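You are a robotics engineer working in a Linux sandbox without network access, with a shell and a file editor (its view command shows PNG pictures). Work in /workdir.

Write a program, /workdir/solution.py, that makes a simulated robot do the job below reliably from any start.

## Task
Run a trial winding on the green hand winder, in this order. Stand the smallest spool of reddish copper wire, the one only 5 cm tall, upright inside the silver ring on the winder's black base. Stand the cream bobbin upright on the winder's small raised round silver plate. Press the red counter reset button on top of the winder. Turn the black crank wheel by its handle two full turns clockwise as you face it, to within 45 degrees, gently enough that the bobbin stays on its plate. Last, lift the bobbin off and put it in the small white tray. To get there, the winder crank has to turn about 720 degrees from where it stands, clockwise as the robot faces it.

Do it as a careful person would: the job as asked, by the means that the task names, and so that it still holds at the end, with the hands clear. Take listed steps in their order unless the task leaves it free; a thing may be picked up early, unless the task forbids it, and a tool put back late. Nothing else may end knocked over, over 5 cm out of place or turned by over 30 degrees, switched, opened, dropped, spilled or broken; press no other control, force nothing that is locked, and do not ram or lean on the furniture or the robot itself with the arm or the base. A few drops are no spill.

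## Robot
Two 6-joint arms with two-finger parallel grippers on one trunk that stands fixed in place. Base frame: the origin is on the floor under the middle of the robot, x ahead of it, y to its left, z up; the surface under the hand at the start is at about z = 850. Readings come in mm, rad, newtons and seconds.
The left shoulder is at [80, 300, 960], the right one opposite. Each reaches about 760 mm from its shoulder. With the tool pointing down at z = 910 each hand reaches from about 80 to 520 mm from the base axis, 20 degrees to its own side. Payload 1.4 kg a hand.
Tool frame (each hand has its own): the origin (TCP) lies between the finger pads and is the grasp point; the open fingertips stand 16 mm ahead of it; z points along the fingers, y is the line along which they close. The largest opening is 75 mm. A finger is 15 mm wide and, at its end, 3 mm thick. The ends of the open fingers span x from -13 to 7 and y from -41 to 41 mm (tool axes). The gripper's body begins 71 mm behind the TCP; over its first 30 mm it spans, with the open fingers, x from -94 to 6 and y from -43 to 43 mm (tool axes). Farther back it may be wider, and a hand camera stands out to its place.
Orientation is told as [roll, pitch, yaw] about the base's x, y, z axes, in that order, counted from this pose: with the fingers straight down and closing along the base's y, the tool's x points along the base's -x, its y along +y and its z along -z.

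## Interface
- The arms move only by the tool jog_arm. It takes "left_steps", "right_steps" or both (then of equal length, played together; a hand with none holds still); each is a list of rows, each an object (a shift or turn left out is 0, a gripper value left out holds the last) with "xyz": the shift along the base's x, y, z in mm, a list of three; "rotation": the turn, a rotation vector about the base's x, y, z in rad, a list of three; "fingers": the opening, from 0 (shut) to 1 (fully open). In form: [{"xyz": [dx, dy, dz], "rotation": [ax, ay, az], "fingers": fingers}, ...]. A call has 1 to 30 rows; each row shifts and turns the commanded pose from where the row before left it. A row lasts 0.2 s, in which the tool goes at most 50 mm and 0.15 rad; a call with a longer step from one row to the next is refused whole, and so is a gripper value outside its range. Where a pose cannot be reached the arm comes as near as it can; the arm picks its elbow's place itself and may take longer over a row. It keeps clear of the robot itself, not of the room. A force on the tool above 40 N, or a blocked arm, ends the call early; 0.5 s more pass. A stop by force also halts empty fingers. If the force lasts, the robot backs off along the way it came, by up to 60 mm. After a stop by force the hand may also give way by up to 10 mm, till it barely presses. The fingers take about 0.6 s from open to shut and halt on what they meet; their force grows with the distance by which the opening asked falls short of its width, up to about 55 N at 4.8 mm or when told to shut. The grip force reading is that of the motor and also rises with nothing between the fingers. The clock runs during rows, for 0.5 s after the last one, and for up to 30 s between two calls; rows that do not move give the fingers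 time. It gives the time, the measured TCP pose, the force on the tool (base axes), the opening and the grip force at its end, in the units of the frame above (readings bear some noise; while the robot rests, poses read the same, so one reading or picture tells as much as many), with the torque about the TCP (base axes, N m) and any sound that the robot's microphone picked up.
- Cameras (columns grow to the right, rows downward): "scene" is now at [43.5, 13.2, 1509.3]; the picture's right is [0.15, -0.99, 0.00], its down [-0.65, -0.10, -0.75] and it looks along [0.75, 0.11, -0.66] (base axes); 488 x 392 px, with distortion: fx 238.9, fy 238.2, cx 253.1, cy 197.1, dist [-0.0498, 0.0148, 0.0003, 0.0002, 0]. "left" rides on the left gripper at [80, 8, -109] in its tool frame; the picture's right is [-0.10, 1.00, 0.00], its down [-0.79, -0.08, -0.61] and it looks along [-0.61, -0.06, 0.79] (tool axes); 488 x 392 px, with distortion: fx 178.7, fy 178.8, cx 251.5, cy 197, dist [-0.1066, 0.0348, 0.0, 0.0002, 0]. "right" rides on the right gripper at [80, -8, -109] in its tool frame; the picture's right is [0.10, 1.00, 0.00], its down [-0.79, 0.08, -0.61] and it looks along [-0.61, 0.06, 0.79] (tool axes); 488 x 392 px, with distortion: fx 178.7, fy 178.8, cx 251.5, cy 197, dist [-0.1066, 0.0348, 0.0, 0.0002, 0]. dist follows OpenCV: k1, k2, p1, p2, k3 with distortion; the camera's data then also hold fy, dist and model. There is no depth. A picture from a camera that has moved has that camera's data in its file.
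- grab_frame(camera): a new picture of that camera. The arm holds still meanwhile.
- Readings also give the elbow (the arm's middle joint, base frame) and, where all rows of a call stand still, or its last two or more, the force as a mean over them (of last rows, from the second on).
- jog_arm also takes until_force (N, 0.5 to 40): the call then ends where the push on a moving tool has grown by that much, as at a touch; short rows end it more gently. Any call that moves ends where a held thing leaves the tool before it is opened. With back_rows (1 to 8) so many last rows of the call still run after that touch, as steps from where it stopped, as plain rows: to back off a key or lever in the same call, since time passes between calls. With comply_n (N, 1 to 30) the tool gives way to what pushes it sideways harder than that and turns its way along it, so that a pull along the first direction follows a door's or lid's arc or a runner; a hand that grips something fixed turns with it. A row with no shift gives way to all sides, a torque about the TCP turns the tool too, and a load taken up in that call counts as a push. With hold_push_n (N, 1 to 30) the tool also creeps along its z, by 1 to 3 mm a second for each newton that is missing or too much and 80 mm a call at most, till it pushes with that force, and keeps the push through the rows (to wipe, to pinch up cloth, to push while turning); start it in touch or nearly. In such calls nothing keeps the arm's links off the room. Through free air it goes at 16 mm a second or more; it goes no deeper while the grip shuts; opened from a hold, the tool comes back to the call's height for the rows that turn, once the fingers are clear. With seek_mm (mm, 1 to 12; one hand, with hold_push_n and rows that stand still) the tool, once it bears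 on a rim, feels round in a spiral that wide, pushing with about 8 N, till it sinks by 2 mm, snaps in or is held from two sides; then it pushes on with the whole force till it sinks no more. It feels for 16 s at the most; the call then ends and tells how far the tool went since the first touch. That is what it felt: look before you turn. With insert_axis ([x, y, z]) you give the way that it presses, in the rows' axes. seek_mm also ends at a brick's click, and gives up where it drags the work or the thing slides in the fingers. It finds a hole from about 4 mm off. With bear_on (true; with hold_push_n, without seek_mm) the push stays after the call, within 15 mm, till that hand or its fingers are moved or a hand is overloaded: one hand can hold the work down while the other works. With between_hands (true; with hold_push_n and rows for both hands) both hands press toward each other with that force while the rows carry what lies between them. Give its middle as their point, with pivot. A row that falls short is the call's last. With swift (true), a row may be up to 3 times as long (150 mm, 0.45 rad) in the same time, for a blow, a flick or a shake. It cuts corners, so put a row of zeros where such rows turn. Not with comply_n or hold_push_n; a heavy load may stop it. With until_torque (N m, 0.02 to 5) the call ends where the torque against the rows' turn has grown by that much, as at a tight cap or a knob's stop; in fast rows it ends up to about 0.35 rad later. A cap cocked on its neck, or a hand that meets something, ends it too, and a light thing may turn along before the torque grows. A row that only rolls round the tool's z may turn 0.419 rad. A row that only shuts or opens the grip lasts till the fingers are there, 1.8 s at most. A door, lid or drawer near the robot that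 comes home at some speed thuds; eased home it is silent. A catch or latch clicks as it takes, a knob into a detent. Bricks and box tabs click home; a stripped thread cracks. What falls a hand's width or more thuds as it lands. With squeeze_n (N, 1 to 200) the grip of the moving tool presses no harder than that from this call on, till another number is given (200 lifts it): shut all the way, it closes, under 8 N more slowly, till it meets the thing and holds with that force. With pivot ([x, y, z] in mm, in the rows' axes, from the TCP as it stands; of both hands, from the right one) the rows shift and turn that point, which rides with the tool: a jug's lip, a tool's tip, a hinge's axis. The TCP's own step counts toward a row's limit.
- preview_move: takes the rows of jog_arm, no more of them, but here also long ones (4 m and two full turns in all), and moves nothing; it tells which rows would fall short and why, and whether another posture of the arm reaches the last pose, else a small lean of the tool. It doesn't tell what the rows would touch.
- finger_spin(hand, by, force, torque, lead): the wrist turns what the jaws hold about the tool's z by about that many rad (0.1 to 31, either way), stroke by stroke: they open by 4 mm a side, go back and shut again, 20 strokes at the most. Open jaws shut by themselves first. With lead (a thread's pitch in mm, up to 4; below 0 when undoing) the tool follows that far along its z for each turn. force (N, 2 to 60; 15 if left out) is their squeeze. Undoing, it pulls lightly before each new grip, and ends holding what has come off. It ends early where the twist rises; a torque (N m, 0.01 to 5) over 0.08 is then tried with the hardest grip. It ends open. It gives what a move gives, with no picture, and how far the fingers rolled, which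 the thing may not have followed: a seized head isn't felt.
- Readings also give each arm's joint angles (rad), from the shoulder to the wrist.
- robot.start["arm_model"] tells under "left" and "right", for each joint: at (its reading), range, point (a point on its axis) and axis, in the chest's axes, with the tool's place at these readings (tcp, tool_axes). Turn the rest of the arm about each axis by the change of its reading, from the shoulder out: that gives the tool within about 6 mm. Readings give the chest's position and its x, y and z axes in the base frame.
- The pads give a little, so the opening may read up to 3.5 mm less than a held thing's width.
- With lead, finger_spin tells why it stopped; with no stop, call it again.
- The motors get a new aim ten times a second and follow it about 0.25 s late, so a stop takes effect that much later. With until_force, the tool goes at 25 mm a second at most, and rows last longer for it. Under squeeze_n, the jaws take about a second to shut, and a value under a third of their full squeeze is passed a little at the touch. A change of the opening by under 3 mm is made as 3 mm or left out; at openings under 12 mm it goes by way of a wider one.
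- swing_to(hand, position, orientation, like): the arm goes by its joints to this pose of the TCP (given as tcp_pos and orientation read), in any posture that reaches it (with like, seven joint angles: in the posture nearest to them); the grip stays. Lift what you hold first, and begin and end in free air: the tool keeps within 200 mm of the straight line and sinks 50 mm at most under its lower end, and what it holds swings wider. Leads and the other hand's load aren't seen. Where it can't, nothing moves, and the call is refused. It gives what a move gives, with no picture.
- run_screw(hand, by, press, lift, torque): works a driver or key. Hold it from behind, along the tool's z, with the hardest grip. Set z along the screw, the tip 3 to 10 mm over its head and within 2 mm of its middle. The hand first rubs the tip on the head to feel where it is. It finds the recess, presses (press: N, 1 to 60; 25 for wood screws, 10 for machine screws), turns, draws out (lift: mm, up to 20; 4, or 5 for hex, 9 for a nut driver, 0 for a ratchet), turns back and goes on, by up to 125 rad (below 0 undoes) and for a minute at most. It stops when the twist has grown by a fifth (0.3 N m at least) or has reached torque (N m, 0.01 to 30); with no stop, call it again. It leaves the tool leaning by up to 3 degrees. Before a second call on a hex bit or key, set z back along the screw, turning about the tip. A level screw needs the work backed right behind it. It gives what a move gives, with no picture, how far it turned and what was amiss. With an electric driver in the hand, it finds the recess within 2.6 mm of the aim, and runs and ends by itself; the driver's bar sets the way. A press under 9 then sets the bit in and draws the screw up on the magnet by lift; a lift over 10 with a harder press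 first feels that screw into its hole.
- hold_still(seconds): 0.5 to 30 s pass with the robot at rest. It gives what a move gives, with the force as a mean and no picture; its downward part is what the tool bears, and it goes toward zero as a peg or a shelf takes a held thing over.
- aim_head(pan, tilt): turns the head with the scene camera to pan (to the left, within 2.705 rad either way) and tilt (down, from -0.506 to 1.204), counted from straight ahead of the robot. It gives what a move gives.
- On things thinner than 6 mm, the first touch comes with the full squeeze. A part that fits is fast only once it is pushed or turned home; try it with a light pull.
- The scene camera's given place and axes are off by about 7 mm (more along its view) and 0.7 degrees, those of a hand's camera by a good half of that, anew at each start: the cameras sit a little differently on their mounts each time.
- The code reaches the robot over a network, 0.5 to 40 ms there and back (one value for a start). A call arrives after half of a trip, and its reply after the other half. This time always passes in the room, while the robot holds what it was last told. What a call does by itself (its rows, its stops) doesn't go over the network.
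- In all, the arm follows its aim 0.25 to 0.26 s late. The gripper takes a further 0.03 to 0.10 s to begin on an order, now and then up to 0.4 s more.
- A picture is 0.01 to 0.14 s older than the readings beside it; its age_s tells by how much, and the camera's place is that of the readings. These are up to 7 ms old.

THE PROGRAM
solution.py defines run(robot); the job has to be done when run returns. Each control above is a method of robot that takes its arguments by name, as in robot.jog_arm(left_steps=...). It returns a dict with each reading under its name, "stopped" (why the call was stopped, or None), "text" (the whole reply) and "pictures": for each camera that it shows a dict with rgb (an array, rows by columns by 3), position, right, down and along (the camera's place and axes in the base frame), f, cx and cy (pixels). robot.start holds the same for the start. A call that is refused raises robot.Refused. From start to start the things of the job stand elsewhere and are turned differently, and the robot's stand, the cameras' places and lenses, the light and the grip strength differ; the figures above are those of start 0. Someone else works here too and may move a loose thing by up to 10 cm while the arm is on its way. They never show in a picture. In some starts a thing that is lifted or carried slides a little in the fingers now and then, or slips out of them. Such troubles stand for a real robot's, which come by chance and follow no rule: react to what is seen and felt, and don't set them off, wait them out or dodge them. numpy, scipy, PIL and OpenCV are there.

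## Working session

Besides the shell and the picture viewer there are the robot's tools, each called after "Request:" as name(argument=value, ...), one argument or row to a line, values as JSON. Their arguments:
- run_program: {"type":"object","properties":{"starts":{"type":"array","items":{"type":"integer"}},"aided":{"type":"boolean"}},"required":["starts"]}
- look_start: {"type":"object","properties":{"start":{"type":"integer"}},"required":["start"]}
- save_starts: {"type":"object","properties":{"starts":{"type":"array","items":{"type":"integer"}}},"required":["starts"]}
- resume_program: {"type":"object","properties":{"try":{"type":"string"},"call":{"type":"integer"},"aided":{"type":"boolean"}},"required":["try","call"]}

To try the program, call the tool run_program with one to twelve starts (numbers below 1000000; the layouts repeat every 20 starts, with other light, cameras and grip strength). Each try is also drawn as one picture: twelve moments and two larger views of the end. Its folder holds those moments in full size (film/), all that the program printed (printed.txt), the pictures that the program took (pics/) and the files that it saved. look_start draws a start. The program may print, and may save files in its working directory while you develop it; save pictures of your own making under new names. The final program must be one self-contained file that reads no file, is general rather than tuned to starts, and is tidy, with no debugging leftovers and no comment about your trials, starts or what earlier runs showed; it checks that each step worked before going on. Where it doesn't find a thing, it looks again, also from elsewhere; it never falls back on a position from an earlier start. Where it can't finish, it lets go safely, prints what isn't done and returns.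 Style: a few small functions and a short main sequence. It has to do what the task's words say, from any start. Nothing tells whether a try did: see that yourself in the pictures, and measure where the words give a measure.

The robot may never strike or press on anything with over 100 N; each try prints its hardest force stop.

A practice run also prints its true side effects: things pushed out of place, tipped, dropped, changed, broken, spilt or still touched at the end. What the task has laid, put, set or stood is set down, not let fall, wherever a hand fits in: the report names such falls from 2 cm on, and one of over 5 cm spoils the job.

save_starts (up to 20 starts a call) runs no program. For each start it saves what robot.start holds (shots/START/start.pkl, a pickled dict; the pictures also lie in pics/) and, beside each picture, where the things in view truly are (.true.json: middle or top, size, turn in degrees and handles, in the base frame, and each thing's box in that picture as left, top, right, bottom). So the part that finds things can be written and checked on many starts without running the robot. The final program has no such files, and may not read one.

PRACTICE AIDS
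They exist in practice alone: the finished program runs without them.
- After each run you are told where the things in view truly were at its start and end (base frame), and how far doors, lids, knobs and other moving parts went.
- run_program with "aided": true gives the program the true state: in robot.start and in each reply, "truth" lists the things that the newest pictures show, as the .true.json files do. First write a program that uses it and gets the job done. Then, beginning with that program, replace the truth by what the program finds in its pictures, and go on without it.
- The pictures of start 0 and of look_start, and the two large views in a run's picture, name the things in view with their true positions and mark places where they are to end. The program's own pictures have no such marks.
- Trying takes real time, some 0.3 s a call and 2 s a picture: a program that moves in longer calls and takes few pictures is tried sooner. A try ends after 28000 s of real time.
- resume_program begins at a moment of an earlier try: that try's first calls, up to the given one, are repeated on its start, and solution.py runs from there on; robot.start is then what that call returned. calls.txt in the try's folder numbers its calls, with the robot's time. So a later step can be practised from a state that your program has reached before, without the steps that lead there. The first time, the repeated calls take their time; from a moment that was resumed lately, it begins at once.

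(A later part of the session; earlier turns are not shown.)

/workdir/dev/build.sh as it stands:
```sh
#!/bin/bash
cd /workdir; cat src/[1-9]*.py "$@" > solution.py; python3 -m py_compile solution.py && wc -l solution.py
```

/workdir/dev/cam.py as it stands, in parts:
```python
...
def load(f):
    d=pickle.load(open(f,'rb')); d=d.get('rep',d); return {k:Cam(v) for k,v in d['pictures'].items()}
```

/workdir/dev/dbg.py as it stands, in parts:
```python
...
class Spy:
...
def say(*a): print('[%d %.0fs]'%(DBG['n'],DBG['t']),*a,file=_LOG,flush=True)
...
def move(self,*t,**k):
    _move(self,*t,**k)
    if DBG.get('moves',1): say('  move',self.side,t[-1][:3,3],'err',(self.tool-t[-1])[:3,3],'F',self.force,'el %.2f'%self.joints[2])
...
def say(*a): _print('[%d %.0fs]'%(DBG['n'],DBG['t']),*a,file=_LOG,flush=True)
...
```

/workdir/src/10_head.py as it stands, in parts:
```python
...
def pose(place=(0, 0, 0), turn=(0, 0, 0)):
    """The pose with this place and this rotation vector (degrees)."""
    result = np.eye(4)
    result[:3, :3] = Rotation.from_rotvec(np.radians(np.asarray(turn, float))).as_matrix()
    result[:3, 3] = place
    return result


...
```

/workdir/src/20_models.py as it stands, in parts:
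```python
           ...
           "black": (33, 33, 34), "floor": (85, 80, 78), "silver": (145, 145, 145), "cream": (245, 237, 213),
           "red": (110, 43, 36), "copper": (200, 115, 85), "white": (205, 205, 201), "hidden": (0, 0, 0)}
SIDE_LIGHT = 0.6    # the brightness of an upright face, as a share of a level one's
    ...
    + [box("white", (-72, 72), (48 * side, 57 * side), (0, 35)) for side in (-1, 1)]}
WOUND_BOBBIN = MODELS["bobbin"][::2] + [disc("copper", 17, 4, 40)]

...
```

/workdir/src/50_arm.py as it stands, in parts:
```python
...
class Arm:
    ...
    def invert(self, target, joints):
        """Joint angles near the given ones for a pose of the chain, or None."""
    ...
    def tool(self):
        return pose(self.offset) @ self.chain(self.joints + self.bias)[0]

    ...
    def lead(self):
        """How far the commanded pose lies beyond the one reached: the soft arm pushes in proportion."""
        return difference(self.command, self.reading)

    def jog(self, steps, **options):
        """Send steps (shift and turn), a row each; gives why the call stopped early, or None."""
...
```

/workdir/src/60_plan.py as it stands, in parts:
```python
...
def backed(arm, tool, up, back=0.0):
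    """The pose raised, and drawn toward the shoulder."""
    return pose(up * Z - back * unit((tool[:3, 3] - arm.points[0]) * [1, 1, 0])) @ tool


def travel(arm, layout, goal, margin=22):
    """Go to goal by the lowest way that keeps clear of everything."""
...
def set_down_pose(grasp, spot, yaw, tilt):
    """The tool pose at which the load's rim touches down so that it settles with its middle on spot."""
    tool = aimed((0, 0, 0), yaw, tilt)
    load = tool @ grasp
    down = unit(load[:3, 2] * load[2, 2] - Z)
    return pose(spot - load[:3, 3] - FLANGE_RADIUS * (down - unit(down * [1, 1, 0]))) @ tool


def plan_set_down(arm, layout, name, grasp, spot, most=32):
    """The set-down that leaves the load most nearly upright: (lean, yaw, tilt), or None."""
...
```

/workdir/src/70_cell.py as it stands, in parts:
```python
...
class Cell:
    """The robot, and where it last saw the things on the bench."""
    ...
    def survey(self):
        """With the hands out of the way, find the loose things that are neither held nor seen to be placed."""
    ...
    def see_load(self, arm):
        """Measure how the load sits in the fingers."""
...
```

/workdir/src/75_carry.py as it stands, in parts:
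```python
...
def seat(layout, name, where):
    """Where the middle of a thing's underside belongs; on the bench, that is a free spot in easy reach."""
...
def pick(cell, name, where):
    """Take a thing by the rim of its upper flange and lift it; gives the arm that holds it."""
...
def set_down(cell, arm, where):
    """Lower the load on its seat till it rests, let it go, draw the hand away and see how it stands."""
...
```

```bash
cd /workdir; sed -n '/== set_down/,$p' runs/015_start2/log.txt | cut -c1-260 | head -70
```

```text
[27 47s] == set_down right ring
[29 48s] look right 0.41 tool [ 507.5 -257.3  897.4] [ 6.2 52.8  0.5] corr [-2.2 -2.6 -0.6] [-0.3  0.2  0.4]
[29 48s]    load spool 0.87 142 gap 54.5 top in tool [-0.7  1.6  0.4] lean 1.7 err [-9.3 -4.5 -0.8] tilt 2 (n29)
[31 56s]   jog 35 sum [223.7 140.6  55.3] [ 1.3 -8.2  8.8] went [230.7 133.5  33.3] lead [12.8  0.1 31.8] [ 0.3 -5.4 -0.2] -> [11.4  4.4 47.4] F [-17.2  -4.1  -8.2] q [14.2 59.8 39.8 15.9 89.7 -4.6]
[33 57s] look right 0.66 tool [ 740.2 -126.1  933.9] [14.4 58.9 -0.4] corr [ 2.1 -2.2  3.2] [-0.4 -0.2 -0.3]
[33 57s]    load spool 0.67 232 gap 54.5 top in tool [-3.4  1.3  3.9] lean 5.4 err [ 1.1 -0.4  0.4] tilt 4 (n33)
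[34 59s]   jog 6 sum [-5.9  2.8  4.2] [ 1.8 -4.2  0.3] went [ -3.9   1.5 -19.6] lead [10.9  4.3 44.1] [ 1.6 -6.9  0.2] -> [ 8.4  5.5 67.5] F [12.4  3.3 -3.7] q [14.4 56.4 51.8  4.8 89.7 -4.4]
[35 61s] STOP stopped in row 3 (right hand): the arm was blocked; the commanded pose is now the measured one
[35 61s]   jog 3 sum [-2.1  1.1 12.9] [ 0.6 -1.2  0.3] went [-9.3 -1.5 -8. ] lead [ 8.4  5.5 67.5] [ 2.7 -9.2  0.3] -> [0. 0. 0.] F [-1.6 -0.9 -2.1] q [14.4 55.7 52.8  7.2 89.7 -4.1]
[35 61s] time_s: 60.7
left_tcp_pos: [328.6, 489.8, 1019.4]
left_orientation: [0.0, -0.351, 0.611]
left_force: [0.9, -0.8, -0.4]
left_wrist_torque: [0.02, 0.02, -0.01]
left_finger_gap: 75.1
left_grasp_force: 0.1
left_joint angles: [-0.614, 0.07, 0.0, 1.595, 1.126, 1.569, -0.005]
left_elbow: [91.2, 322.1, 1223.0]
right_tcp_pos: [725.9, -131.2, 943.8]
right_orientation: [-0.143, -1.117, 0.417]
right_force: [-1.6, -0.9, -2.1]
right_wrist_torque: [0.03, -0.15, -0.02]
right_finger_gap: 54.7
right_grasp_force: 30.3
right_joint angles: [0.251, 0.972, 0.0, 0.923, 0.124, 1.564, -0.072]
right_elbow: [291.0, -241.0, 1109.0]
right joints allow a turn about the tool's z of: [2.094, -1.92]
chest position: [0.1, -0.1, 960.0]
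chest axes: [[1.0, 0.0, -0.0001], [0.0, 1.0, 0.0], [0.0001, 0.0, 1.0]]
head pan, tilt: [-0.101, 0.848]
stops so far: 1
stopped in row 3 (right hand): the arm was blocked; the commanded pose 
[35 61s] [[-0.7  0.4  4.3  0.2 -0.4  0.1]
 [-0.7  0.4  4.3  0.2 -0.4  0.1]
 [-0.7  0.4  4.3  0.2 -0.4  0.1]]
[35 61s] !! Trouble: stopped in row 3 (right hand): the arm was blocked; the commanded pose is now the measured one
[35 61s] == free_hands
[36 62s]   jog 6 sum [-19.1  -5.   43.9] [-0.1  0.2 -0. ] went [-18.2  -4.4  11.5] lead [0. 0. 0.] [-0.  0. -0.] -> [-1.5 -0.7 33.4] F [-1.4 -0.6 -6. ] q [14.5 51.7 55.6 11.3 89.7 -4.2]
[38 71s]   jog 36 sum [-377.5 -377.7   81.5] [  6.4  36.8 -47.7] went [-373.4 -356.8  143. ] lead [-1.5 -0.7 33.4] [ 0.7 -2.6 -0. ] -> [ -4.   -6.  -12.4] F [-0.2  1.8 -6. ] q [-36.8   1.1  82.3  66.7  89.3  -6. ]
[41 73s] head (-0.1, 0.85) True
[41 73s]    locate tray True [ 413.2 -252.3  867.6] lean 0 err [ 1.4 -5.1  0.6] tilt 0 (n41)
[41 73s]    locate bobbin True [586.4  19.1 872. ] lean 0 err [ 1.4 -2.3  0. ] tilt 0 (n41)
[41 73s] == deliver spool ring
[41 73s] == set_down right ring
[43 74s] look right 0.00 tool [ 335.7 -487.4 1060.9] [-35.1  23.8  -0.3] corr [ 0.1 -0.1  0.1] [-0.   0.  -0.1]
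[43 74s]    load spool 0.73 377 gap 54.5 top in tool [-3.5  1.7  4.3] lean 27.9 err [  2.2 -17.   -6.5] tilt 27 (n43)
[45 83s]   jog 39 sum [398.6 382.3 -90.3] [ -6.1 -37.1  48.6] went [ 390.6  358.4 -136.1] lead [ -4.1  -5.9 -12.5] [ 0.9  1.2 -0. ] -> [ 3.   2.7 17.2] F [-11.2  -3.7  -7. ] q [14.  56.9 45.  15.9 88.9 -4.2]
[47 84s] look right 0.64 tool [ 727.8 -128.9  926.1] [14.6 56.2  0.4] corr [1.5 0.1 1.3] [ 0.  -0.1 -0. ]
[47 84s]    load spool 0.63 272 gap 54.5 top in tool [-3.8  1.   4.9] lean 4.7 err [ 1.3 -0.5  0.1] tilt 5 (n47)
[48 86s] STOP stopped in row 3 (right hand): the arm was blocked; the commanded pose is now the measured one
[48 86s]   jog 3 sum [ 6.1  3.6 12.3] [ 0.7 -4.6 -0.2] went [  1.    1.6 -18.8] lead [ 3.   2.7 17.1] [ 0.3 -2.1  0.7] -> [0. 0. 0.] F [-1.1  0.   0.3] q [14.2 58.3 46.2 13.9 89.  -4.6]
[48 86s] time_s: 86.2
left_tcp_pos: [328.6, 489.8, 1019.4]
left_orientation: [0.0, -0.351, 0.611]
left_force: [-0.1, 0.6, 0.5]
left_wrist_torque: [-0.03, 0.0, -0.01]
left_finger_gap: 75.1
left_grasp_force: 0.0
left_joint angles: [-0.616, 0.07, 0.0, 1.595, 1.126, 1.569, -0.005]
left_elbow: [91.2, 322.1, 1223.0]
right_tcp_pos: [726.6, -132.5, 942.9]
right_orientation: [-0.129, -1.071, 0.414]
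right_force: [-1.1, 0.0, 0.3]
right_wrist_torque: [-0.03, -0.05, 0.0]
right_finger_gap: 54.5
right_grasp_force: 29.6
right_joint angles: [0.246, 1.014, 0.0, 0.812, 0.239, 1.553, -0.08]
right_elbow: [297.0, -239.9, 1098.8]
right joints allow a turn about the tool's z of: [2.094, -1.92]
chest position: [-0.0, -0.1, 960.0]
```

```bash
cd /workdir; sed -i 's/disc("copper", 17, 4, 40)/disc("copper", 17.3, 4, 40)/; s/"copper": (200, 115, 85)/"copper": (140, 62, 36)/' src/20_models.py
cat > dev/e11.py <<'E'
def J(arm,tag,step,n,zeros=0,**k):
    t=arm.tool; l=arm.lead; q=arm.joints
    r=arm.jog([np.r_[step[:3],np.radians(step[3:])]/n]*n+[np.zeros(6)]*zeros,**k)
    qc=arm.invert(arm.command,arm.joints)
    say(tag,step,n,'went',(arm.tool-t)[:3,3],'z %.0f'%arm.tool[2,3],'lead',l[:3],'->',arm.lead[:3],'F',arm.force,'dq',None if qc is None else np.degrees(qc-arm.joints),'STOP' if r else '')
    return r
def run(robot):
    cell=Cell(Spy(robot)); cell.survey(); arm=pick(cell,'spool','ring'); cell.see_load(arm); L=cell.layout
    spot=seat(L,'spool','ring'); plan=plan_set_down(arm,L,'spool',arm.load[1],spot); tool=pose(120*Z)@set_down_pose(arm.load[1],spot,*plan[1:])
    def home():
        for k in range(3):
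            try:
                arm.move(backed(arm,tool,50,60),pose(30*Z)@tool,tool); say('home',(arm.tool-tool)[:3,3],arm.lead[:3]); return
            except Trouble: pass
    travel(arm,L,tool)
    for tag,step,n,z,reps in (('up13/3',(0,0,13,0,0,0),3,0,5),('up8/2',(0,0,8,0,0,0),2,0,8),('up40/8',(0,0,40,0,0,0),8,0,2),('mix',(6,3.6,12.3,.7,-4.6,0),3,0,3),('fwd',(12,3,0,0,0,0),3,0,2),('down',(0,0,-14,0,0,0),3,0,2)):
        home()
        for _ in range(reps):
            if J(arm,tag,np.array(step,float),n,z): break
    home(); set_down(cell,arm,'ring')
E
dev/build.sh dev/dbg.py dev/e11.py
```

```text
1439 solution.py
```

Request:
run_program(
  starts=[2],
  aided=true,
)

```text
start 2: the program crashed; ended at 50 s after 29 calls; force stops 0; side effects: spool s1 is still touched; picture: runs/016_start2/film.png
truly, at the start (base frame, mm): copper wire spool middle [527.0, -267.0, 875.0], turned 157.0 degrees; spool stand top [740.0, -135.0, 862.0], turned -90.0 degrees; coil bobbin middle [577.0, 4.0, 872.0], turned 53.0 degrees; winder plate top [730.0, 30.0, 912.0], turned -90.0 degrees; counter reset button middle [700.0, 145.0, 1047.0], slid to -0.0 (shut 0.0, open 4.0); winder crank middle [622.0, 194.0, 945.0], turned to 0.0 degrees (shut 0.0, open 360.0); counting tray middle [406.0, -266.0, 867.0], turned 75.0 degrees; winding card middle [510.0, 510.0, 850.0], its own corners [[400.0, 576.0, 850.0], [410.0, 429.0, 850.0], [620.0, 444.0, 850.0], [610.0, 591.0, 850.0]], 100% lying open; winding spindle middle [730.0, 30.0, 908.0], turned to 0.0 degrees (shut 0.0, open 360.0)
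truly, at the end (base frame, mm): copper wire spool middle [511.0, -268.0, 876.0], turned 157.0 degrees; spool stand top [740.0, -135.0, 862.0], turned -90.0 degrees; coil bobbin middle [577.0, 4.0, 872.0], turned 53.0 degrees; winder plate top [730.0, 30.0, 912.0], turned -90.0 degrees; counter reset button middle [700.0, 145.0, 1047.0], slid to -0.0 (shut 0.0, open 4.0); winder crank middle [622.0, 194.0, 945.0], turned to 0.0 degrees (shut 0.0, open 360.0); counting tray middle [406.0, -266.0, 867.0], turned 75.0 degrees; winding card middle [510.0, 510.0, 850.0], its own corners [[400.0, 576.0, 850.0], [410.0, 429.0, 850.0], [620.0, 444.0, 850.0], [610.0, 591.0, 850.0]], 100% lying open; winding spindle middle [730.0, 30.0, 908.0], turned to 0.0 degrees (shut 0.0, open 360.0); bobbins drawer middle [549.0, -650.0, 708.0], slid to 0.0 (shut 0.0, open 390.0)
truly, parts that move: counter reset button slides from 0 (shut) to 4 (open) mm: -0 at the start, -0 to -0 on the way, -0 at the end; winder crank turns from 0 (shut) to 360 (open) degrees: 0 at the start, 0 to 0 on the way, 0 at the end; winding spindle turns from 0 (shut) to 360 (open) degrees: 0 at the start, 0 to 0 on the way, 0 at the end; bobbins drawer slides from 0 (shut) to 390 (open) mm: 0 at the start, 0 to 0 on the way, 0 at the end
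Traceback (most recent call last):
  File "solution.py", line 1434, in run
    travel(arm,L,tool)
    ~~~~~~^^^^^^^^^^^^
  File "solution.py", line 760, in travel
    raise Trouble(f"the {arm.side} hand finds no free way to {goal[:3, 3].round()}")
<run_path>.Trouble: the right hand finds no free way to [ 740. -122. 1032.]
```

```bash
cd /workdir; wc -l src/* dev/dbg.py; cat dev/build.sh; cat src/10_head.py src/20_models.py
```

```text
   45 src/10_head.py
  104 src/20_models.py
  198 src/30_view.py
  119 src/40_find.py
  238 src/50_arm.py
  118 src/60_plan.py
  138 src/70_cell.py
  120 src/75_carry.py
  162 src/80_winder.py
   77 src/90_main.py
  100 dev/dbg.py
 1419 total
#!/bin/bash
cd /workdir; cat src/[1-9]*.py "$@" > solution.py; python3 -m py_compile solution.py && wc -l solution.py
"""Run a trial winding on the green hand winder.

Things are found by fitting the outlines of simple solid models to the pictures. The head camera
gives the layout; a hand's own camera guides each grasp and set-down, because the arms' readings
are a few degrees off. Lengths are in mm, poses are 4 x 4 matrices in the base frame.
"""
import copy
import itertools

import cv2
import numpy as np
from scipy.ndimage import gaussian_filter1d, map_coordinates
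from scipy.spatial import ConvexHull
from scipy.spatial.transform import Rotation

X, Y, Z = np.eye(3)
BENCH = 850.0


# ---------------------------------------------------------------- poses

def pose(place=(0, 0, 0), turn=(0, 0, 0)):
    """The pose with this place and this rotation vector (degrees)."""
    result = np.eye(4)
    result[:3, :3] = Rotation.from_rotvec(np.radians(np.asarray(turn, float))).as_matrix()
    result[:3, 3] = place
    return result


def apply(frame, points):
    return np.asarray(points, float) @ frame[:3, :3].T + frame[:3, 3]


def inverse(frame):
    return np.linalg.inv(frame)


def turn_of(frame):
    return np.degrees(Rotation.from_matrix(frame[:3, :3]).as_rotvec())


def unit(vectors):
    return vectors / np.maximum(np.linalg.norm(vectors, axis=-1, keepdims=True), 1e-9)


# ---------------------------------------------------------------- models

COLOURS = {"wall": (195, 195, 195), "wood": (160, 118, 68), "green": (68, 82, 68),
           "black": (33, 33, 34), "floor": (85, 80, 78), "silver": (145, 145, 145), "cream": (245, 237, 213),
           "red": (110, 43, 36), "copper": (140, 62, 36), "white": (205, 205, 201), "hidden": (0, 0, 0)}
SIDE_LIGHT = 0.6    # the brightness of an upright face, as a share of a level one's
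LIGHT_DOUBT = 0.3   # the share by which shadows and lamps may change a brightness


class Solid:
    """A convex, evenly coloured part, given by its corners."""

    def __init__(self, colour, corners):
        hull = ConvexHull(np.array(corners, float))
        self.colour = list(COLOURS).index(colour)
        self.planes, face = np.unique(hull.equations.round(6) + 0.0, axis=0, return_inverse=True)
        edges = [(np.delete(hull.simplices[i], k), (face[i], face[j]))
                 for i, row in enumerate(hull.neighbors) for k, j in enumerate(row)
                 if i < j and face[i] != face[j]]
        self.ends = hull.points[np.array([edge[0] for edge in edges])]
        self.faces = np.array([edge[1] for edge in edges])
        self.middle = hull.points.mean(0)

    def outline(self, eye):
        """End points of the edges that bound the part as seen from eye."""
        facing = self.planes[:, :3] @ eye + self.planes[:, 3] > 0
        return self.ends[facing[self.faces[:, 0]] != facing[self.faces[:, 1]]]

    def depth(self, eye, rays):
        """How far each ray from eye goes till it meets the part, and the normal of the face that it meets."""
        slope = rays @ self.planes[:, :3].T
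        reach = -(self.planes[:, :3] @ eye + self.planes[:, 3]) / np.where(slope == 0, 1e-12, slope)
        enter = np.where(slope < 0, reach, 0)
        face, enter = enter.argmax(1), enter.max(1)
        leave = np.where(slope >= 0, reach, np.inf).min(1)
        return np.where(enter < leave, enter, np.inf), self.planes[face, :3]

    def distance(self, points):
        """A lower bound of each point's distance from the part; below 0 inside."""
        return (points @ self.planes[:, :3].T + self.planes[:, 3]).max(-1)


def box(colour, xs, ys, zs, bevel=0.0):
    """A box; the bevel takes off its upright and upper edges."""
    corners = np.array(list(itertools.product(xs, ys, zs)), float)
    inward = bevel * np.sign(corners.mean(0) - corners)
    inward[:, 2] = np.minimum(inward[:, 2], 0)
    return Solid(colour, np.vstack([corners + inward * (1 - axis) for axis in (X, Y, Z)]))


def rod(colour, start, end, radius, sides=32):
    axis = unit(np.subtract(end, start, dtype=float))
    across = unit(np.cross(axis, Y))
    angles = np.linspace(0, 2 * np.pi, sides, endpoint=False)[:, None]
    circle = radius * (np.cos(angles) * across + np.sin(angles) * np.cross(axis, across))
    return Solid(colour, np.vstack([circle + start, circle + end]))


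def disc(colour, radius, low, high, at=(0, 0)):
    return rod(colour, (*at[:2], low), (*at[:2], high), radius)


def hoop(colour, radii, low, high, at):
    """A flat ring, as a list of convex pieces."""
    return [Solid(colour, [(at[0] + radius * np.cos(angle), at[1] + radius * np.sin(angle), z)
                           for radius in radii for z in (low, high) for angle in np.radians(first + np.arange(0, 37, 12))])
            for first in range(0, 360, 36)]


# The winder's frame lies on the bench under the middle of the housing's front, x to the back.
RING, PLATE, BUTTON = np.array([90, -335, 12.0]), np.array([80, -170, 62.0]), np.array([50, -55, 201.0])
HUB, CRANK_RADIUS, HANDLE_RADIUS = np.array([0, 0, 95.0]), 55.0, 9.0
WINDER = [box("black", (-9, 189), (-419, 99), (0, 12)),
          box("green", (0, 160), (-90, 90), (12, 190), bevel=12),
          box("green", (35, 127), (-220, -85), (12, 50), bevel=5),
          disc("silver", 38, 53.5, 62, PLATE), *hoop("silver", (34, 38), 62, 66, PLATE),
          disc("silver", 64, 23, 24, RING), disc("black", 55, 12, 24.1, RING),
          rod("black", HUB - 29.5 * X, HUB - 18 * X, 67),
          disc("hidden", 6, 12, 135, (150, -245))]
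HANDLE = [rod("black", HUB - CRANK_RADIUS * Y - 94 * X, HUB - CRANK_RADIUS * Y - 29 * X, HANDLE_RADIUS, 16)]
BENCH_TOP = [box("wood", (-320, 435), (-1500, 620), (-30, 0)),
             box("floor", (-2000, 435), (-3000, 3000), (-BENCH - 10, -BENCH))]

# Loose things have their frame in the middle of their underside.
FLANGE_RADIUS, TRAY_FLOOR = 27.5, 8.0
HEIGHTS = {"spool": 50.0, "bobbin": 44.0, "tray": 35.0}
MODELS = {
    "winder": WINDER, "handle": HANDLE, "bench": BENCH_TOP, "button": [disc("red", 7.5, 185, 201, BUTTON)],
    "spool": [disc("black", 27.5, 0, 6), disc("red", 24, 6, 44), disc("black", 27.5, 44, 50)],
    "bobbin": [disc("cream", 27.5, 0, 4), disc("cream", 15, 4, 40), disc("cream", 27.5, 40, 44)],
    "tray": [box("white", (-72, 72), (-57, 57), (0, TRAY_FLOOR))]
    + [box("white", (63 * side, 72 * side), (-57, 57), (0, 35)) for side in (-1, 1)]
    + [box("white", (-72, 72), (48 * side, 57 * side), (0, 35)) for side in (-1, 1)]}
WOUND_BOBBIN = MODELS["bobbin"][::2] + [disc("copper", 17.3, 4, 40)]


def hand_model(gap):
    """What a hand hides of its own camera's picture, in the tool frame."""
    finger = [(-14, -2, 19), (11, -2, 19), (-14, 5, 19), (11, 5, 19), (17, -2, -75), (17, 30, -75),
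              (17, 30, -55), (-90, -2, -75), (-90, 30, -75)]
    return ([box("hidden", (-97, 20), (-50, 50), (-200, -62))]
            + [Solid("hidden", (np.array(finger) + gap / 2 * Y) * [1, side, 1]) for side in (-1, 1)])
```

```bash
cd /workdir; cat src/30_view.py src/40_find.py
```

```text
# ---------------------------------------------------------------- pictures

def features(rgb):
    """Brightness and two colour differences."""
    return np.asarray(rgb, np.float32) @ np.array([[1 / 3, 2, 1], [1 / 3, -2, 1], [1 / 3, 0, -2]], np.float32)


def balanced(rgb):
    """The picture with its pale grey areas made neutral and of the wall's brightness."""
    rgb = rgb.astype(np.float32)
    high, low = rgb.max(2), rgb.min(2)
    pale = rgb[(low > 0.72 * high) & (high > 110) & (high < 252)]
    if len(pale) < 500:
        return rgb
    grey = np.median(pale, axis=0)
    gains = 1 + (grey.mean() / grey - 1) * np.clip((255 - low[..., None]) / 30, 0, 1)
    return rgb * gains.astype(np.float32) * np.float32(np.sqrt(COLOURS["wall"][0] / grey.mean()))


class View:
    """A picture with its camera."""

    def __init__(self, picture):
        self.rgb = balanced(picture["rgb"])
        self.image = cv2.GaussianBlur(features(self.rgb), (0, 0), 0.5)
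        left, _, right = np.linalg.svd(np.array([picture[k] for k in ("right", "down", "along")]).T)
        self.pose = pose(picture["position"])
        self.pose[:3, :3] = left @ right
        self.focal = np.array([picture["f"], picture.get("fy", picture["f"])])
        self.centre = np.array([picture["cx"], picture["cy"]])
        self.dist = np.array(picture.get("dist", np.zeros(5)), float)
        self.shades, self.hiding = features(list(COLOURS.values())), []

    @property
    def eye(self):
        return self.pose[:3, 3]

    def project(self, points):
        local = (points - self.eye) @ self.pose[:3, :3]
        flat = local[..., :2] / np.maximum(local[..., 2:], 1.0)
        square = np.minimum((flat ** 2).sum(-1, keepdims=True), 9.0)
        k1, k2, p1, p2, k3 = self.dist
        skew = np.array([p2, p1])
        gain = 1 + square * (k1 + square * (k2 + square * k3)) + 2 * (flat @ skew)[..., None]
        return (flat * gain + square * skew) * self.focal + self.centre

    def rays(self, pixels):
        flat = ((np.asarray(pixels, float) - self.centre) / self.focal).reshape(-1, 1, 2)
        flat = cv2.undistortPointsIter(flat, np.eye(3), self.dist, None, None, (3, 30, 1e-7))[:, 0]
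        return unit(np.c_[flat, np.ones(len(flat))]) @ self.pose[:3, :3].T

    def at_height(self, pixels, height):
        rays = self.rays(pixels)
        return self.eye + rays * ((height - self.eye[2]) / np.minimum(rays[:, 2:], -1e-3))

    def shows(self, pixels, margin=3):
        return ((pixels > margin) & (pixels < np.array(self.rgb.shape[1::-1]) - 1 - margin)).all(-1)

    def sample(self, pixels):
        where = [pixels[..., 1], pixels[..., 0]]
        return np.stack([map_coordinates(self.image[..., c], where, order=1, mode="nearest")
                         for c in range(3)], -1)

    def learn(self, scene):
        """Take the colours of the large surfaces from the picture, and light the small ones like the bench."""
        pixels = np.mgrid[4:self.rgb.shape[1]:10, 4:self.rgb.shape[0]:10].reshape(2, -1).T
        _, colours, light = cast(self.eye, self.rays(pixels), scene)
        seen = self.sample(pixels) / light
        large = {colour: np.median(seen[colours == colour], axis=0) for colour in range(4)
                 if (colours == colour).sum() > 25}
        self.shades *= np.clip(large.get(1, self.shades[1])[0] / self.shades[1, 0], 0.6, 1.3)
        for colour, shade in large.items():
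            self.shades[colour] = (3 * shade + self.shades[colour]) / 4


def cast(eye, rays, bodies):
    """Distance, colour number and lighting of what each ray meets first; bodies are (parts, pose) pairs."""
    nearest, colour, light = np.full(len(rays), np.inf), np.zeros(len(rays), int), np.ones((len(rays), 3))
    for parts, frame in bodies:
        local_eye, local_rays = apply(inverse(frame), eye), rays @ frame[:3, :3]
        for part in parts:
            depth, normals = part.depth(local_eye, local_rays)
            met = depth < nearest
            nearest[met], colour[met] = depth[met], part.colour
            light[met, 0] = SIDE_LIGHT + (1 - SIDE_LIGHT) * np.maximum(normals[met] @ frame[2, :3], 0)
    return nearest, colour, light


def outline(view, bodies, others, spacing=2.5):
    """The visible outlines of bodies.

    Gives points, outward steps of one pixel, and the change of colour inward with the doubt about its brightness.
    """
    ends, middles = [], []
    for parts, frame in bodies:
        for part in parts:
            ends.append(apply(frame, part.outline(apply(inverse(frame), view.eye))))
            middles.append(np.tile(apply(frame, part.middle), (len(ends[-1]), 1)))
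    ends, middles = np.concatenate(ends), np.concatenate(middles)
    sights = unit(ends - view.eye)
    run = np.r_[0, np.cumsum(np.linalg.norm(sights[:, 0] - sights[:, 1], axis=1) * view.focal[0] + 1e-6)]
    edge, share = np.divmod(np.interp(np.arange(0.5, run[-1], spacing), run, np.arange(len(run))), 1)
    edge = edge.astype(int)
    along = ends[edge, 1] - ends[edge, 0]
    points = ends[edge, 0] + share[:, None] * along
    distance = np.linalg.norm(points - view.eye, axis=1)
    out = unit(np.cross(points - view.eye, along))
    out *= (np.sign(((points - middles[edge]) * out).sum(1)) * distance / view.focal[0])[:, None]
    scene = bodies + others
    depth, inner, inner_light = cast(view.eye, unit(points - 0.2 * out - view.eye), scene)
    _, outer, outer_light = cast(view.eye, unit(points + 1.2 * out - view.eye), scene)
    hidden = list(COLOURS).index("hidden")
    keep = ((depth > distance - 6) & (inner != outer) & (inner != hidden) & (outer != hidden)
            & ((points - view.eye) @ view.pose[:3, 2] > 20) & view.shows(view.project(points)))
    inner, outer = (view.shades[inner] * inner_light)[keep], (view.shades[outer] * outer_light)[keep]
    return points[keep], out[keep], np.c_[inner - outer, LIGHT_DOUBT * np.maximum(inner, outer)[:, 0]]


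def likeness(step, expected):
    """How well (0 to 1) a change of colour across an edge matches the expected one, and its size that way."""
    expected, doubt = expected[..., :3], expected[..., 3:] * X
    expected = expected + np.clip(step - expected, -doubt, doubt)
    size = np.linalg.norm(expected, axis=-1) + 1e-6
    along = (step * expected).sum(-1) / size
    aligned = np.clip(along / (np.linalg.norm(step, axis=-1) + 6), 0, 1)
    return aligned ** 2 * np.tanh(np.maximum(along, 0) / (0.3 * size + 8)), along


def edge_offsets(view, pixels, normals, expected, reach):
    """For each outline point: how far along its normal the picture's edge lies, and how clear it is."""
    offsets = np.arange(-reach - 1, reach + 1.1, 0.5)
    profile = view.sample(pixels[:, None] + offsets[:, None] * normals[:, None])
    step = -5 * gaussian_filter1d(profile, 1.2, axis=1, order=1, mode="nearest")
    match, strength = likeness(step, expected[:, None])
    peak = (strength[:, 1:-1] >= strength[:, :-2]) & (strength[:, 1:-1] > strength[:, 2:])
    merit = peak * match[:, 1:-1] / (1 + (offsets[1:-1] / (reach + 1)) ** 2)
    rows, best = np.arange(len(pixels)), merit.argmax(1) + 1
    before, top, after = (strength[rows, best + k] for k in (-1, 0, 1))
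    fine = np.clip(0.5 * (after - before) / np.maximum(2 * top - before - after, 1e-6), -0.5, 0.5)
    return offsets[best] + 0.5 * fine, merit[rows, best - 1]


def freedoms(centre, shift, turn):
    """Ways in which a body may be off, as twists of the likely size: shifts (mm), turns about centre (degrees)."""
    shifts = [np.r_[size * axis, 0, 0, 0] for size, axis in zip(np.broadcast_to(shift, 3), (X, Y, Z))]
    turns = [np.r_[np.cross(centre, size * axis), size * axis]
             for size, axis in zip(np.radians(np.broadcast_to(turn, 3)), (X, Y, Z))]
    return np.array(shifts + turns)


def twisted(twist):
    """The rigid motion that a twist (shift of the origin, rotation vector in rad) generates."""
    shift, turn = twist[:3], twist[3:]
    return pose(shift + np.cross(turn, shift) / 2 + np.cross(turn, np.cross(turn, shift)) / 6, np.degrees(turn))


def best_shift(view, pixels, normals, expected, reach):
    """The shift of the whole outline in the picture, up to reach pixels, that fits best."""
    span = np.arange(-reach, reach + 1, 2.0)
    shifts = np.array([s for s in itertools.product(span, span) if np.hypot(*s) <= reach + 1])
    few = slice(None, None, 1 + len(pixels) // 150)
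    spots = pixels[few] + shifts[:, None]
    step = view.sample(spots - 2 * normals[few]) - view.sample(spots + 2 * normals[few])
    merit = likeness(step, expected[few])[0].mean(1) * (1 - 0.15 * (shifts ** 2).sum(1) / reach ** 2)
    return shifts[merit.argmax()]


def fit(view, bodies, others, free, search=0, reaches=(7, 5, 4, 3, 2, 2, 1.5)):
    """Move bodies within the freedoms till their outlines lie on the picture's edges.

    Gives the motion, the share of the outline that was found (0 to 1) and its length in pixels.
    """
    amounts, score, length = np.zeros(len(free)), 0.0, 0.0
    for reach in ((0,) if search else ()) + tuple(reaches):
        motion = twisted(amounts @ free)
        points, out, expected = outline(view, [(parts, motion @ frame) for parts, frame in bodies], others)
        if len(points) < 8:
            return np.eye(4), 0.0, 0.0
        pixels = view.project(points)
        along = unit(view.project(points + 0.2 * np.cross(unit(points - view.eye), out)) - pixels)
        normals = along[:, ::-1] * [1, -1]
        normals *= np.sign(((view.project(points + out) - pixels) * normals).sum(1))[:, None]
        if reach:
            offset, clear = edge_offsets(view, pixels, normals, expected, reach)
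        else:
            offset, clear = normals @ best_shift(view, pixels, normals, expected, search), np.ones(len(pixels))
        slope = np.array([((view.project(points + 0.01 * (way[:3] + np.cross(way[3:], points))) - pixels)
                           * normals).sum(1) * 100 for way in free]).T
        change, tolerance = np.zeros(len(free)), 0.35 * (reach or search)
        for _ in range(4):
            weight = clear / (1 + ((offset - slope @ change) / tolerance) ** 2) / (4 * tolerance ** 2)
            change = np.linalg.solve(slope.T * weight @ slope + np.eye(len(free)), slope.T * weight @ offset - amounts)
        amounts += change
        score = float(np.mean(clear * np.exp(-0.5 * (offset - slope @ change) ** 2)))
        length = 2.5 * len(points)
    return twisted(amounts @ free), score, length


# ---------------------------------------------------------------- finding things

def bodies(layout, *names, but=()):
    """(parts, pose) of the named things of the layout, or of all but some."""
    return [(MODELS[name], layout[name]) for name in names or layout if name not in but]


def flat(frame, height):
    """The upright pose at this height that is nearest to frame."""
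    return pose((*frame[:2, 3], height), Z * np.degrees(np.arctan2(frame[1, 0], frame[0, 0])))


def patches(view, colour, height, radii):
    """Places, taken at this height, of the patches of a colour whose half width lies within radii."""
    red, green, blue = np.moveaxis(cv2.GaussianBlur(view.rgb, (0, 0), 0.7), 2, 0)
    high, low = np.maximum(red, np.maximum(green, blue)), np.minimum(red, np.minimum(green, blue))
    mask = {"green": (green > 1.06 * red + 1) & (green > 1.05 * blue + 1) & (green > 25) & (green < 190),
            "red": red > 1.25 * (green + blue) + 15,
            "pale": (low > 0.77 * high) & (high > 90)}[colour]
    inside = cv2.GaussianBlur(cv2.distanceTransform(mask.astype(np.uint8), cv2.DIST_L2, 5), (0, 0), 1.0)
    rows, columns = np.nonzero((inside > 0.8) & (inside == cv2.dilate(inside, np.ones((9, 9)))))
    if not len(rows):
        return []
    places = view.at_height(np.c_[columns, rows], height)
    radius = inside[rows, columns] * np.linalg.norm(places - view.eye, axis=1) / view.focal[0]
    keep = (radius > radii[0]) & (radius < radii[1]) & (np.abs(places[:, :2] - [520, 0]) < [280, 700]).all(1)
    return places[keep][np.argsort(-radius[keep])][:14]


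def find_winder(view):
    """The winder's pose from a head picture, or None."""
    best, best_score = None, 0.33
    for place, yaw in itertools.product(patches(view, "green", BENCH + 185, (20, 120))[:4], (0, -15, 15)):
        frame = pose((*place[:2], BENCH), yaw * Z) @ pose((-70, 0, 0))
        for search in (16, 6):
            motion, score, _ = fit(view, [(WINDER, frame)], [(BENCH_TOP, frame)],
                                   freedoms(frame[:3, 3], (25, 25, 6), (1, 1, 8)), search)
            frame = flat(motion @ frame, BENCH)
        if score > best_score:
            best, best_score = frame, score
        if best_score > 0.5:
            break
    return best


def rest_height(layout, place, name):
    """The height of what lies under this place."""
    winder, tray = apply(inverse(layout["winder"]), place), layout.get("tray")
    if name == "tray":
        return BENCH
    if tray is not None and (np.abs(apply(inverse(tray), place)[:2]) < [63, 48]).all():
        return BENCH + TRAY_FLOOR
    if np.linalg.norm((winder - PLATE)[:2]) < 30:
        return BENCH + PLATE[2]
    if np.linalg.norm((winder - RING)[:2]) < 55:
        return BENCH + RING[2]
    return 2000 - cast(np.r_[place[:2], 2000], -Z[None], [(WINDER[:3], layout["winder"])])[0].clip(0, 2000 - BENCH)[0]


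def middle(name, frame):
    return apply(frame, HEIGHTS[name] / 2 * Z)


def lean(frame):
    """Degrees between a thing's axis and the vertical."""
    return np.degrees(np.arccos(min(abs(frame[2, 2]), 1.0)))


def refit(view, layout, name, frame, others, shift, turn, search):
    """Pose, score and outline length of a loose thing, fitted from a guess."""
    others, free = bodies(layout, but=[name]) + others, freedoms(middle(name, frame), shift, turn)
    looks = [MODELS[name]] + [WOUND_BOBBIN] * (name == "bobbin")
    motion, score, length = max((fit(view, [(parts, frame)], others, free, search) for parts in looks),
                                key=lambda found: found[1])
    return motion @ frame, score, length


def resting(layout, name, place, yaw, lying):
    """The pose of a thing that stands, or lies on its side, with its middle over place."""
    frame = pose((*place[:2], rest_height(layout, place, name)), yaw * Z)
    return frame @ pose((-HEIGHTS[name] / 2, 0, FLANGE_RADIUS), 90 * Y) if lying else frame


def guesses(view, layout, name):
    """Poses in which the thing might stand, from the patches of its colour."""
    colour, level, radii = {"spool": ("red", 25, (3, 26)), "bobbin": ("pale", 40, (7, 34)),
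                            "tray": ("pale", 15, (22, 75))}[name]
    for place in patches(view, colour, BENCH + level, radii):
        for _ in range(2):
            place = view.at_height(view.project(place[None]), rest_height(layout, place, name) + level)[0]
        if name == "spool":
            place = place + 15 * unit((place - view.eye) * [1, 1, 0])
        for yaw in range(0, 180, 30) if name == "tray" else (0,):
            yield resting(layout, name, place, yaw, False)


def confirm(view, layout, name, frame):
    """The pose near frame in which a loose thing may rest, and how well it shows there."""
    centre, lying = middle(name, frame), lean(frame) > 45
    frame = resting(layout, name, centre, np.degrees(np.arctan2(*frame[1::-1, 2 if lying else 0])), lying)
    size = view.focal[0] / np.linalg.norm(centre - view.eye)
    frame, score, length = refit(view, layout, name, frame, view.hiding, (15, 15, 1),
                                 (0.3, 0.3, 15 if lying or name == "tray" else 0), min(round(22 * size), 30))
    return frame, score * min(1.0, length / (size * (350 if name == "tray" else 130)))


def find(view, layout, name, frames):
    """The best pose of a loose thing, standing or lying, near any of these poses, and its score."""
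    found = sorted((confirm(view, layout, name, frame) for frame in frames), key=lambda pair: -pair[1])
    for (frame, _), yaw in itertools.product(found[:2 * (name != "tray")], range(0, 180, 30)):
        frame, score = confirm(view, layout, name, resting(layout, name, middle(name, frame), yaw, True))
        found.append((frame, 0.92 * score))
    return max(found, key=lambda pair: pair[1], default=(None, 0.0))


def in_sight(view, layout, name):
    """Whether the arms leave most of a thing free to be seen."""
    corners = np.concatenate([apply(layout[name], part.ends[:, 0]) for part in MODELS[name]])
    return np.isinf(cast(view.eye, unit(corners - view.eye), view.hiding)[0]).mean() > 0.7
```

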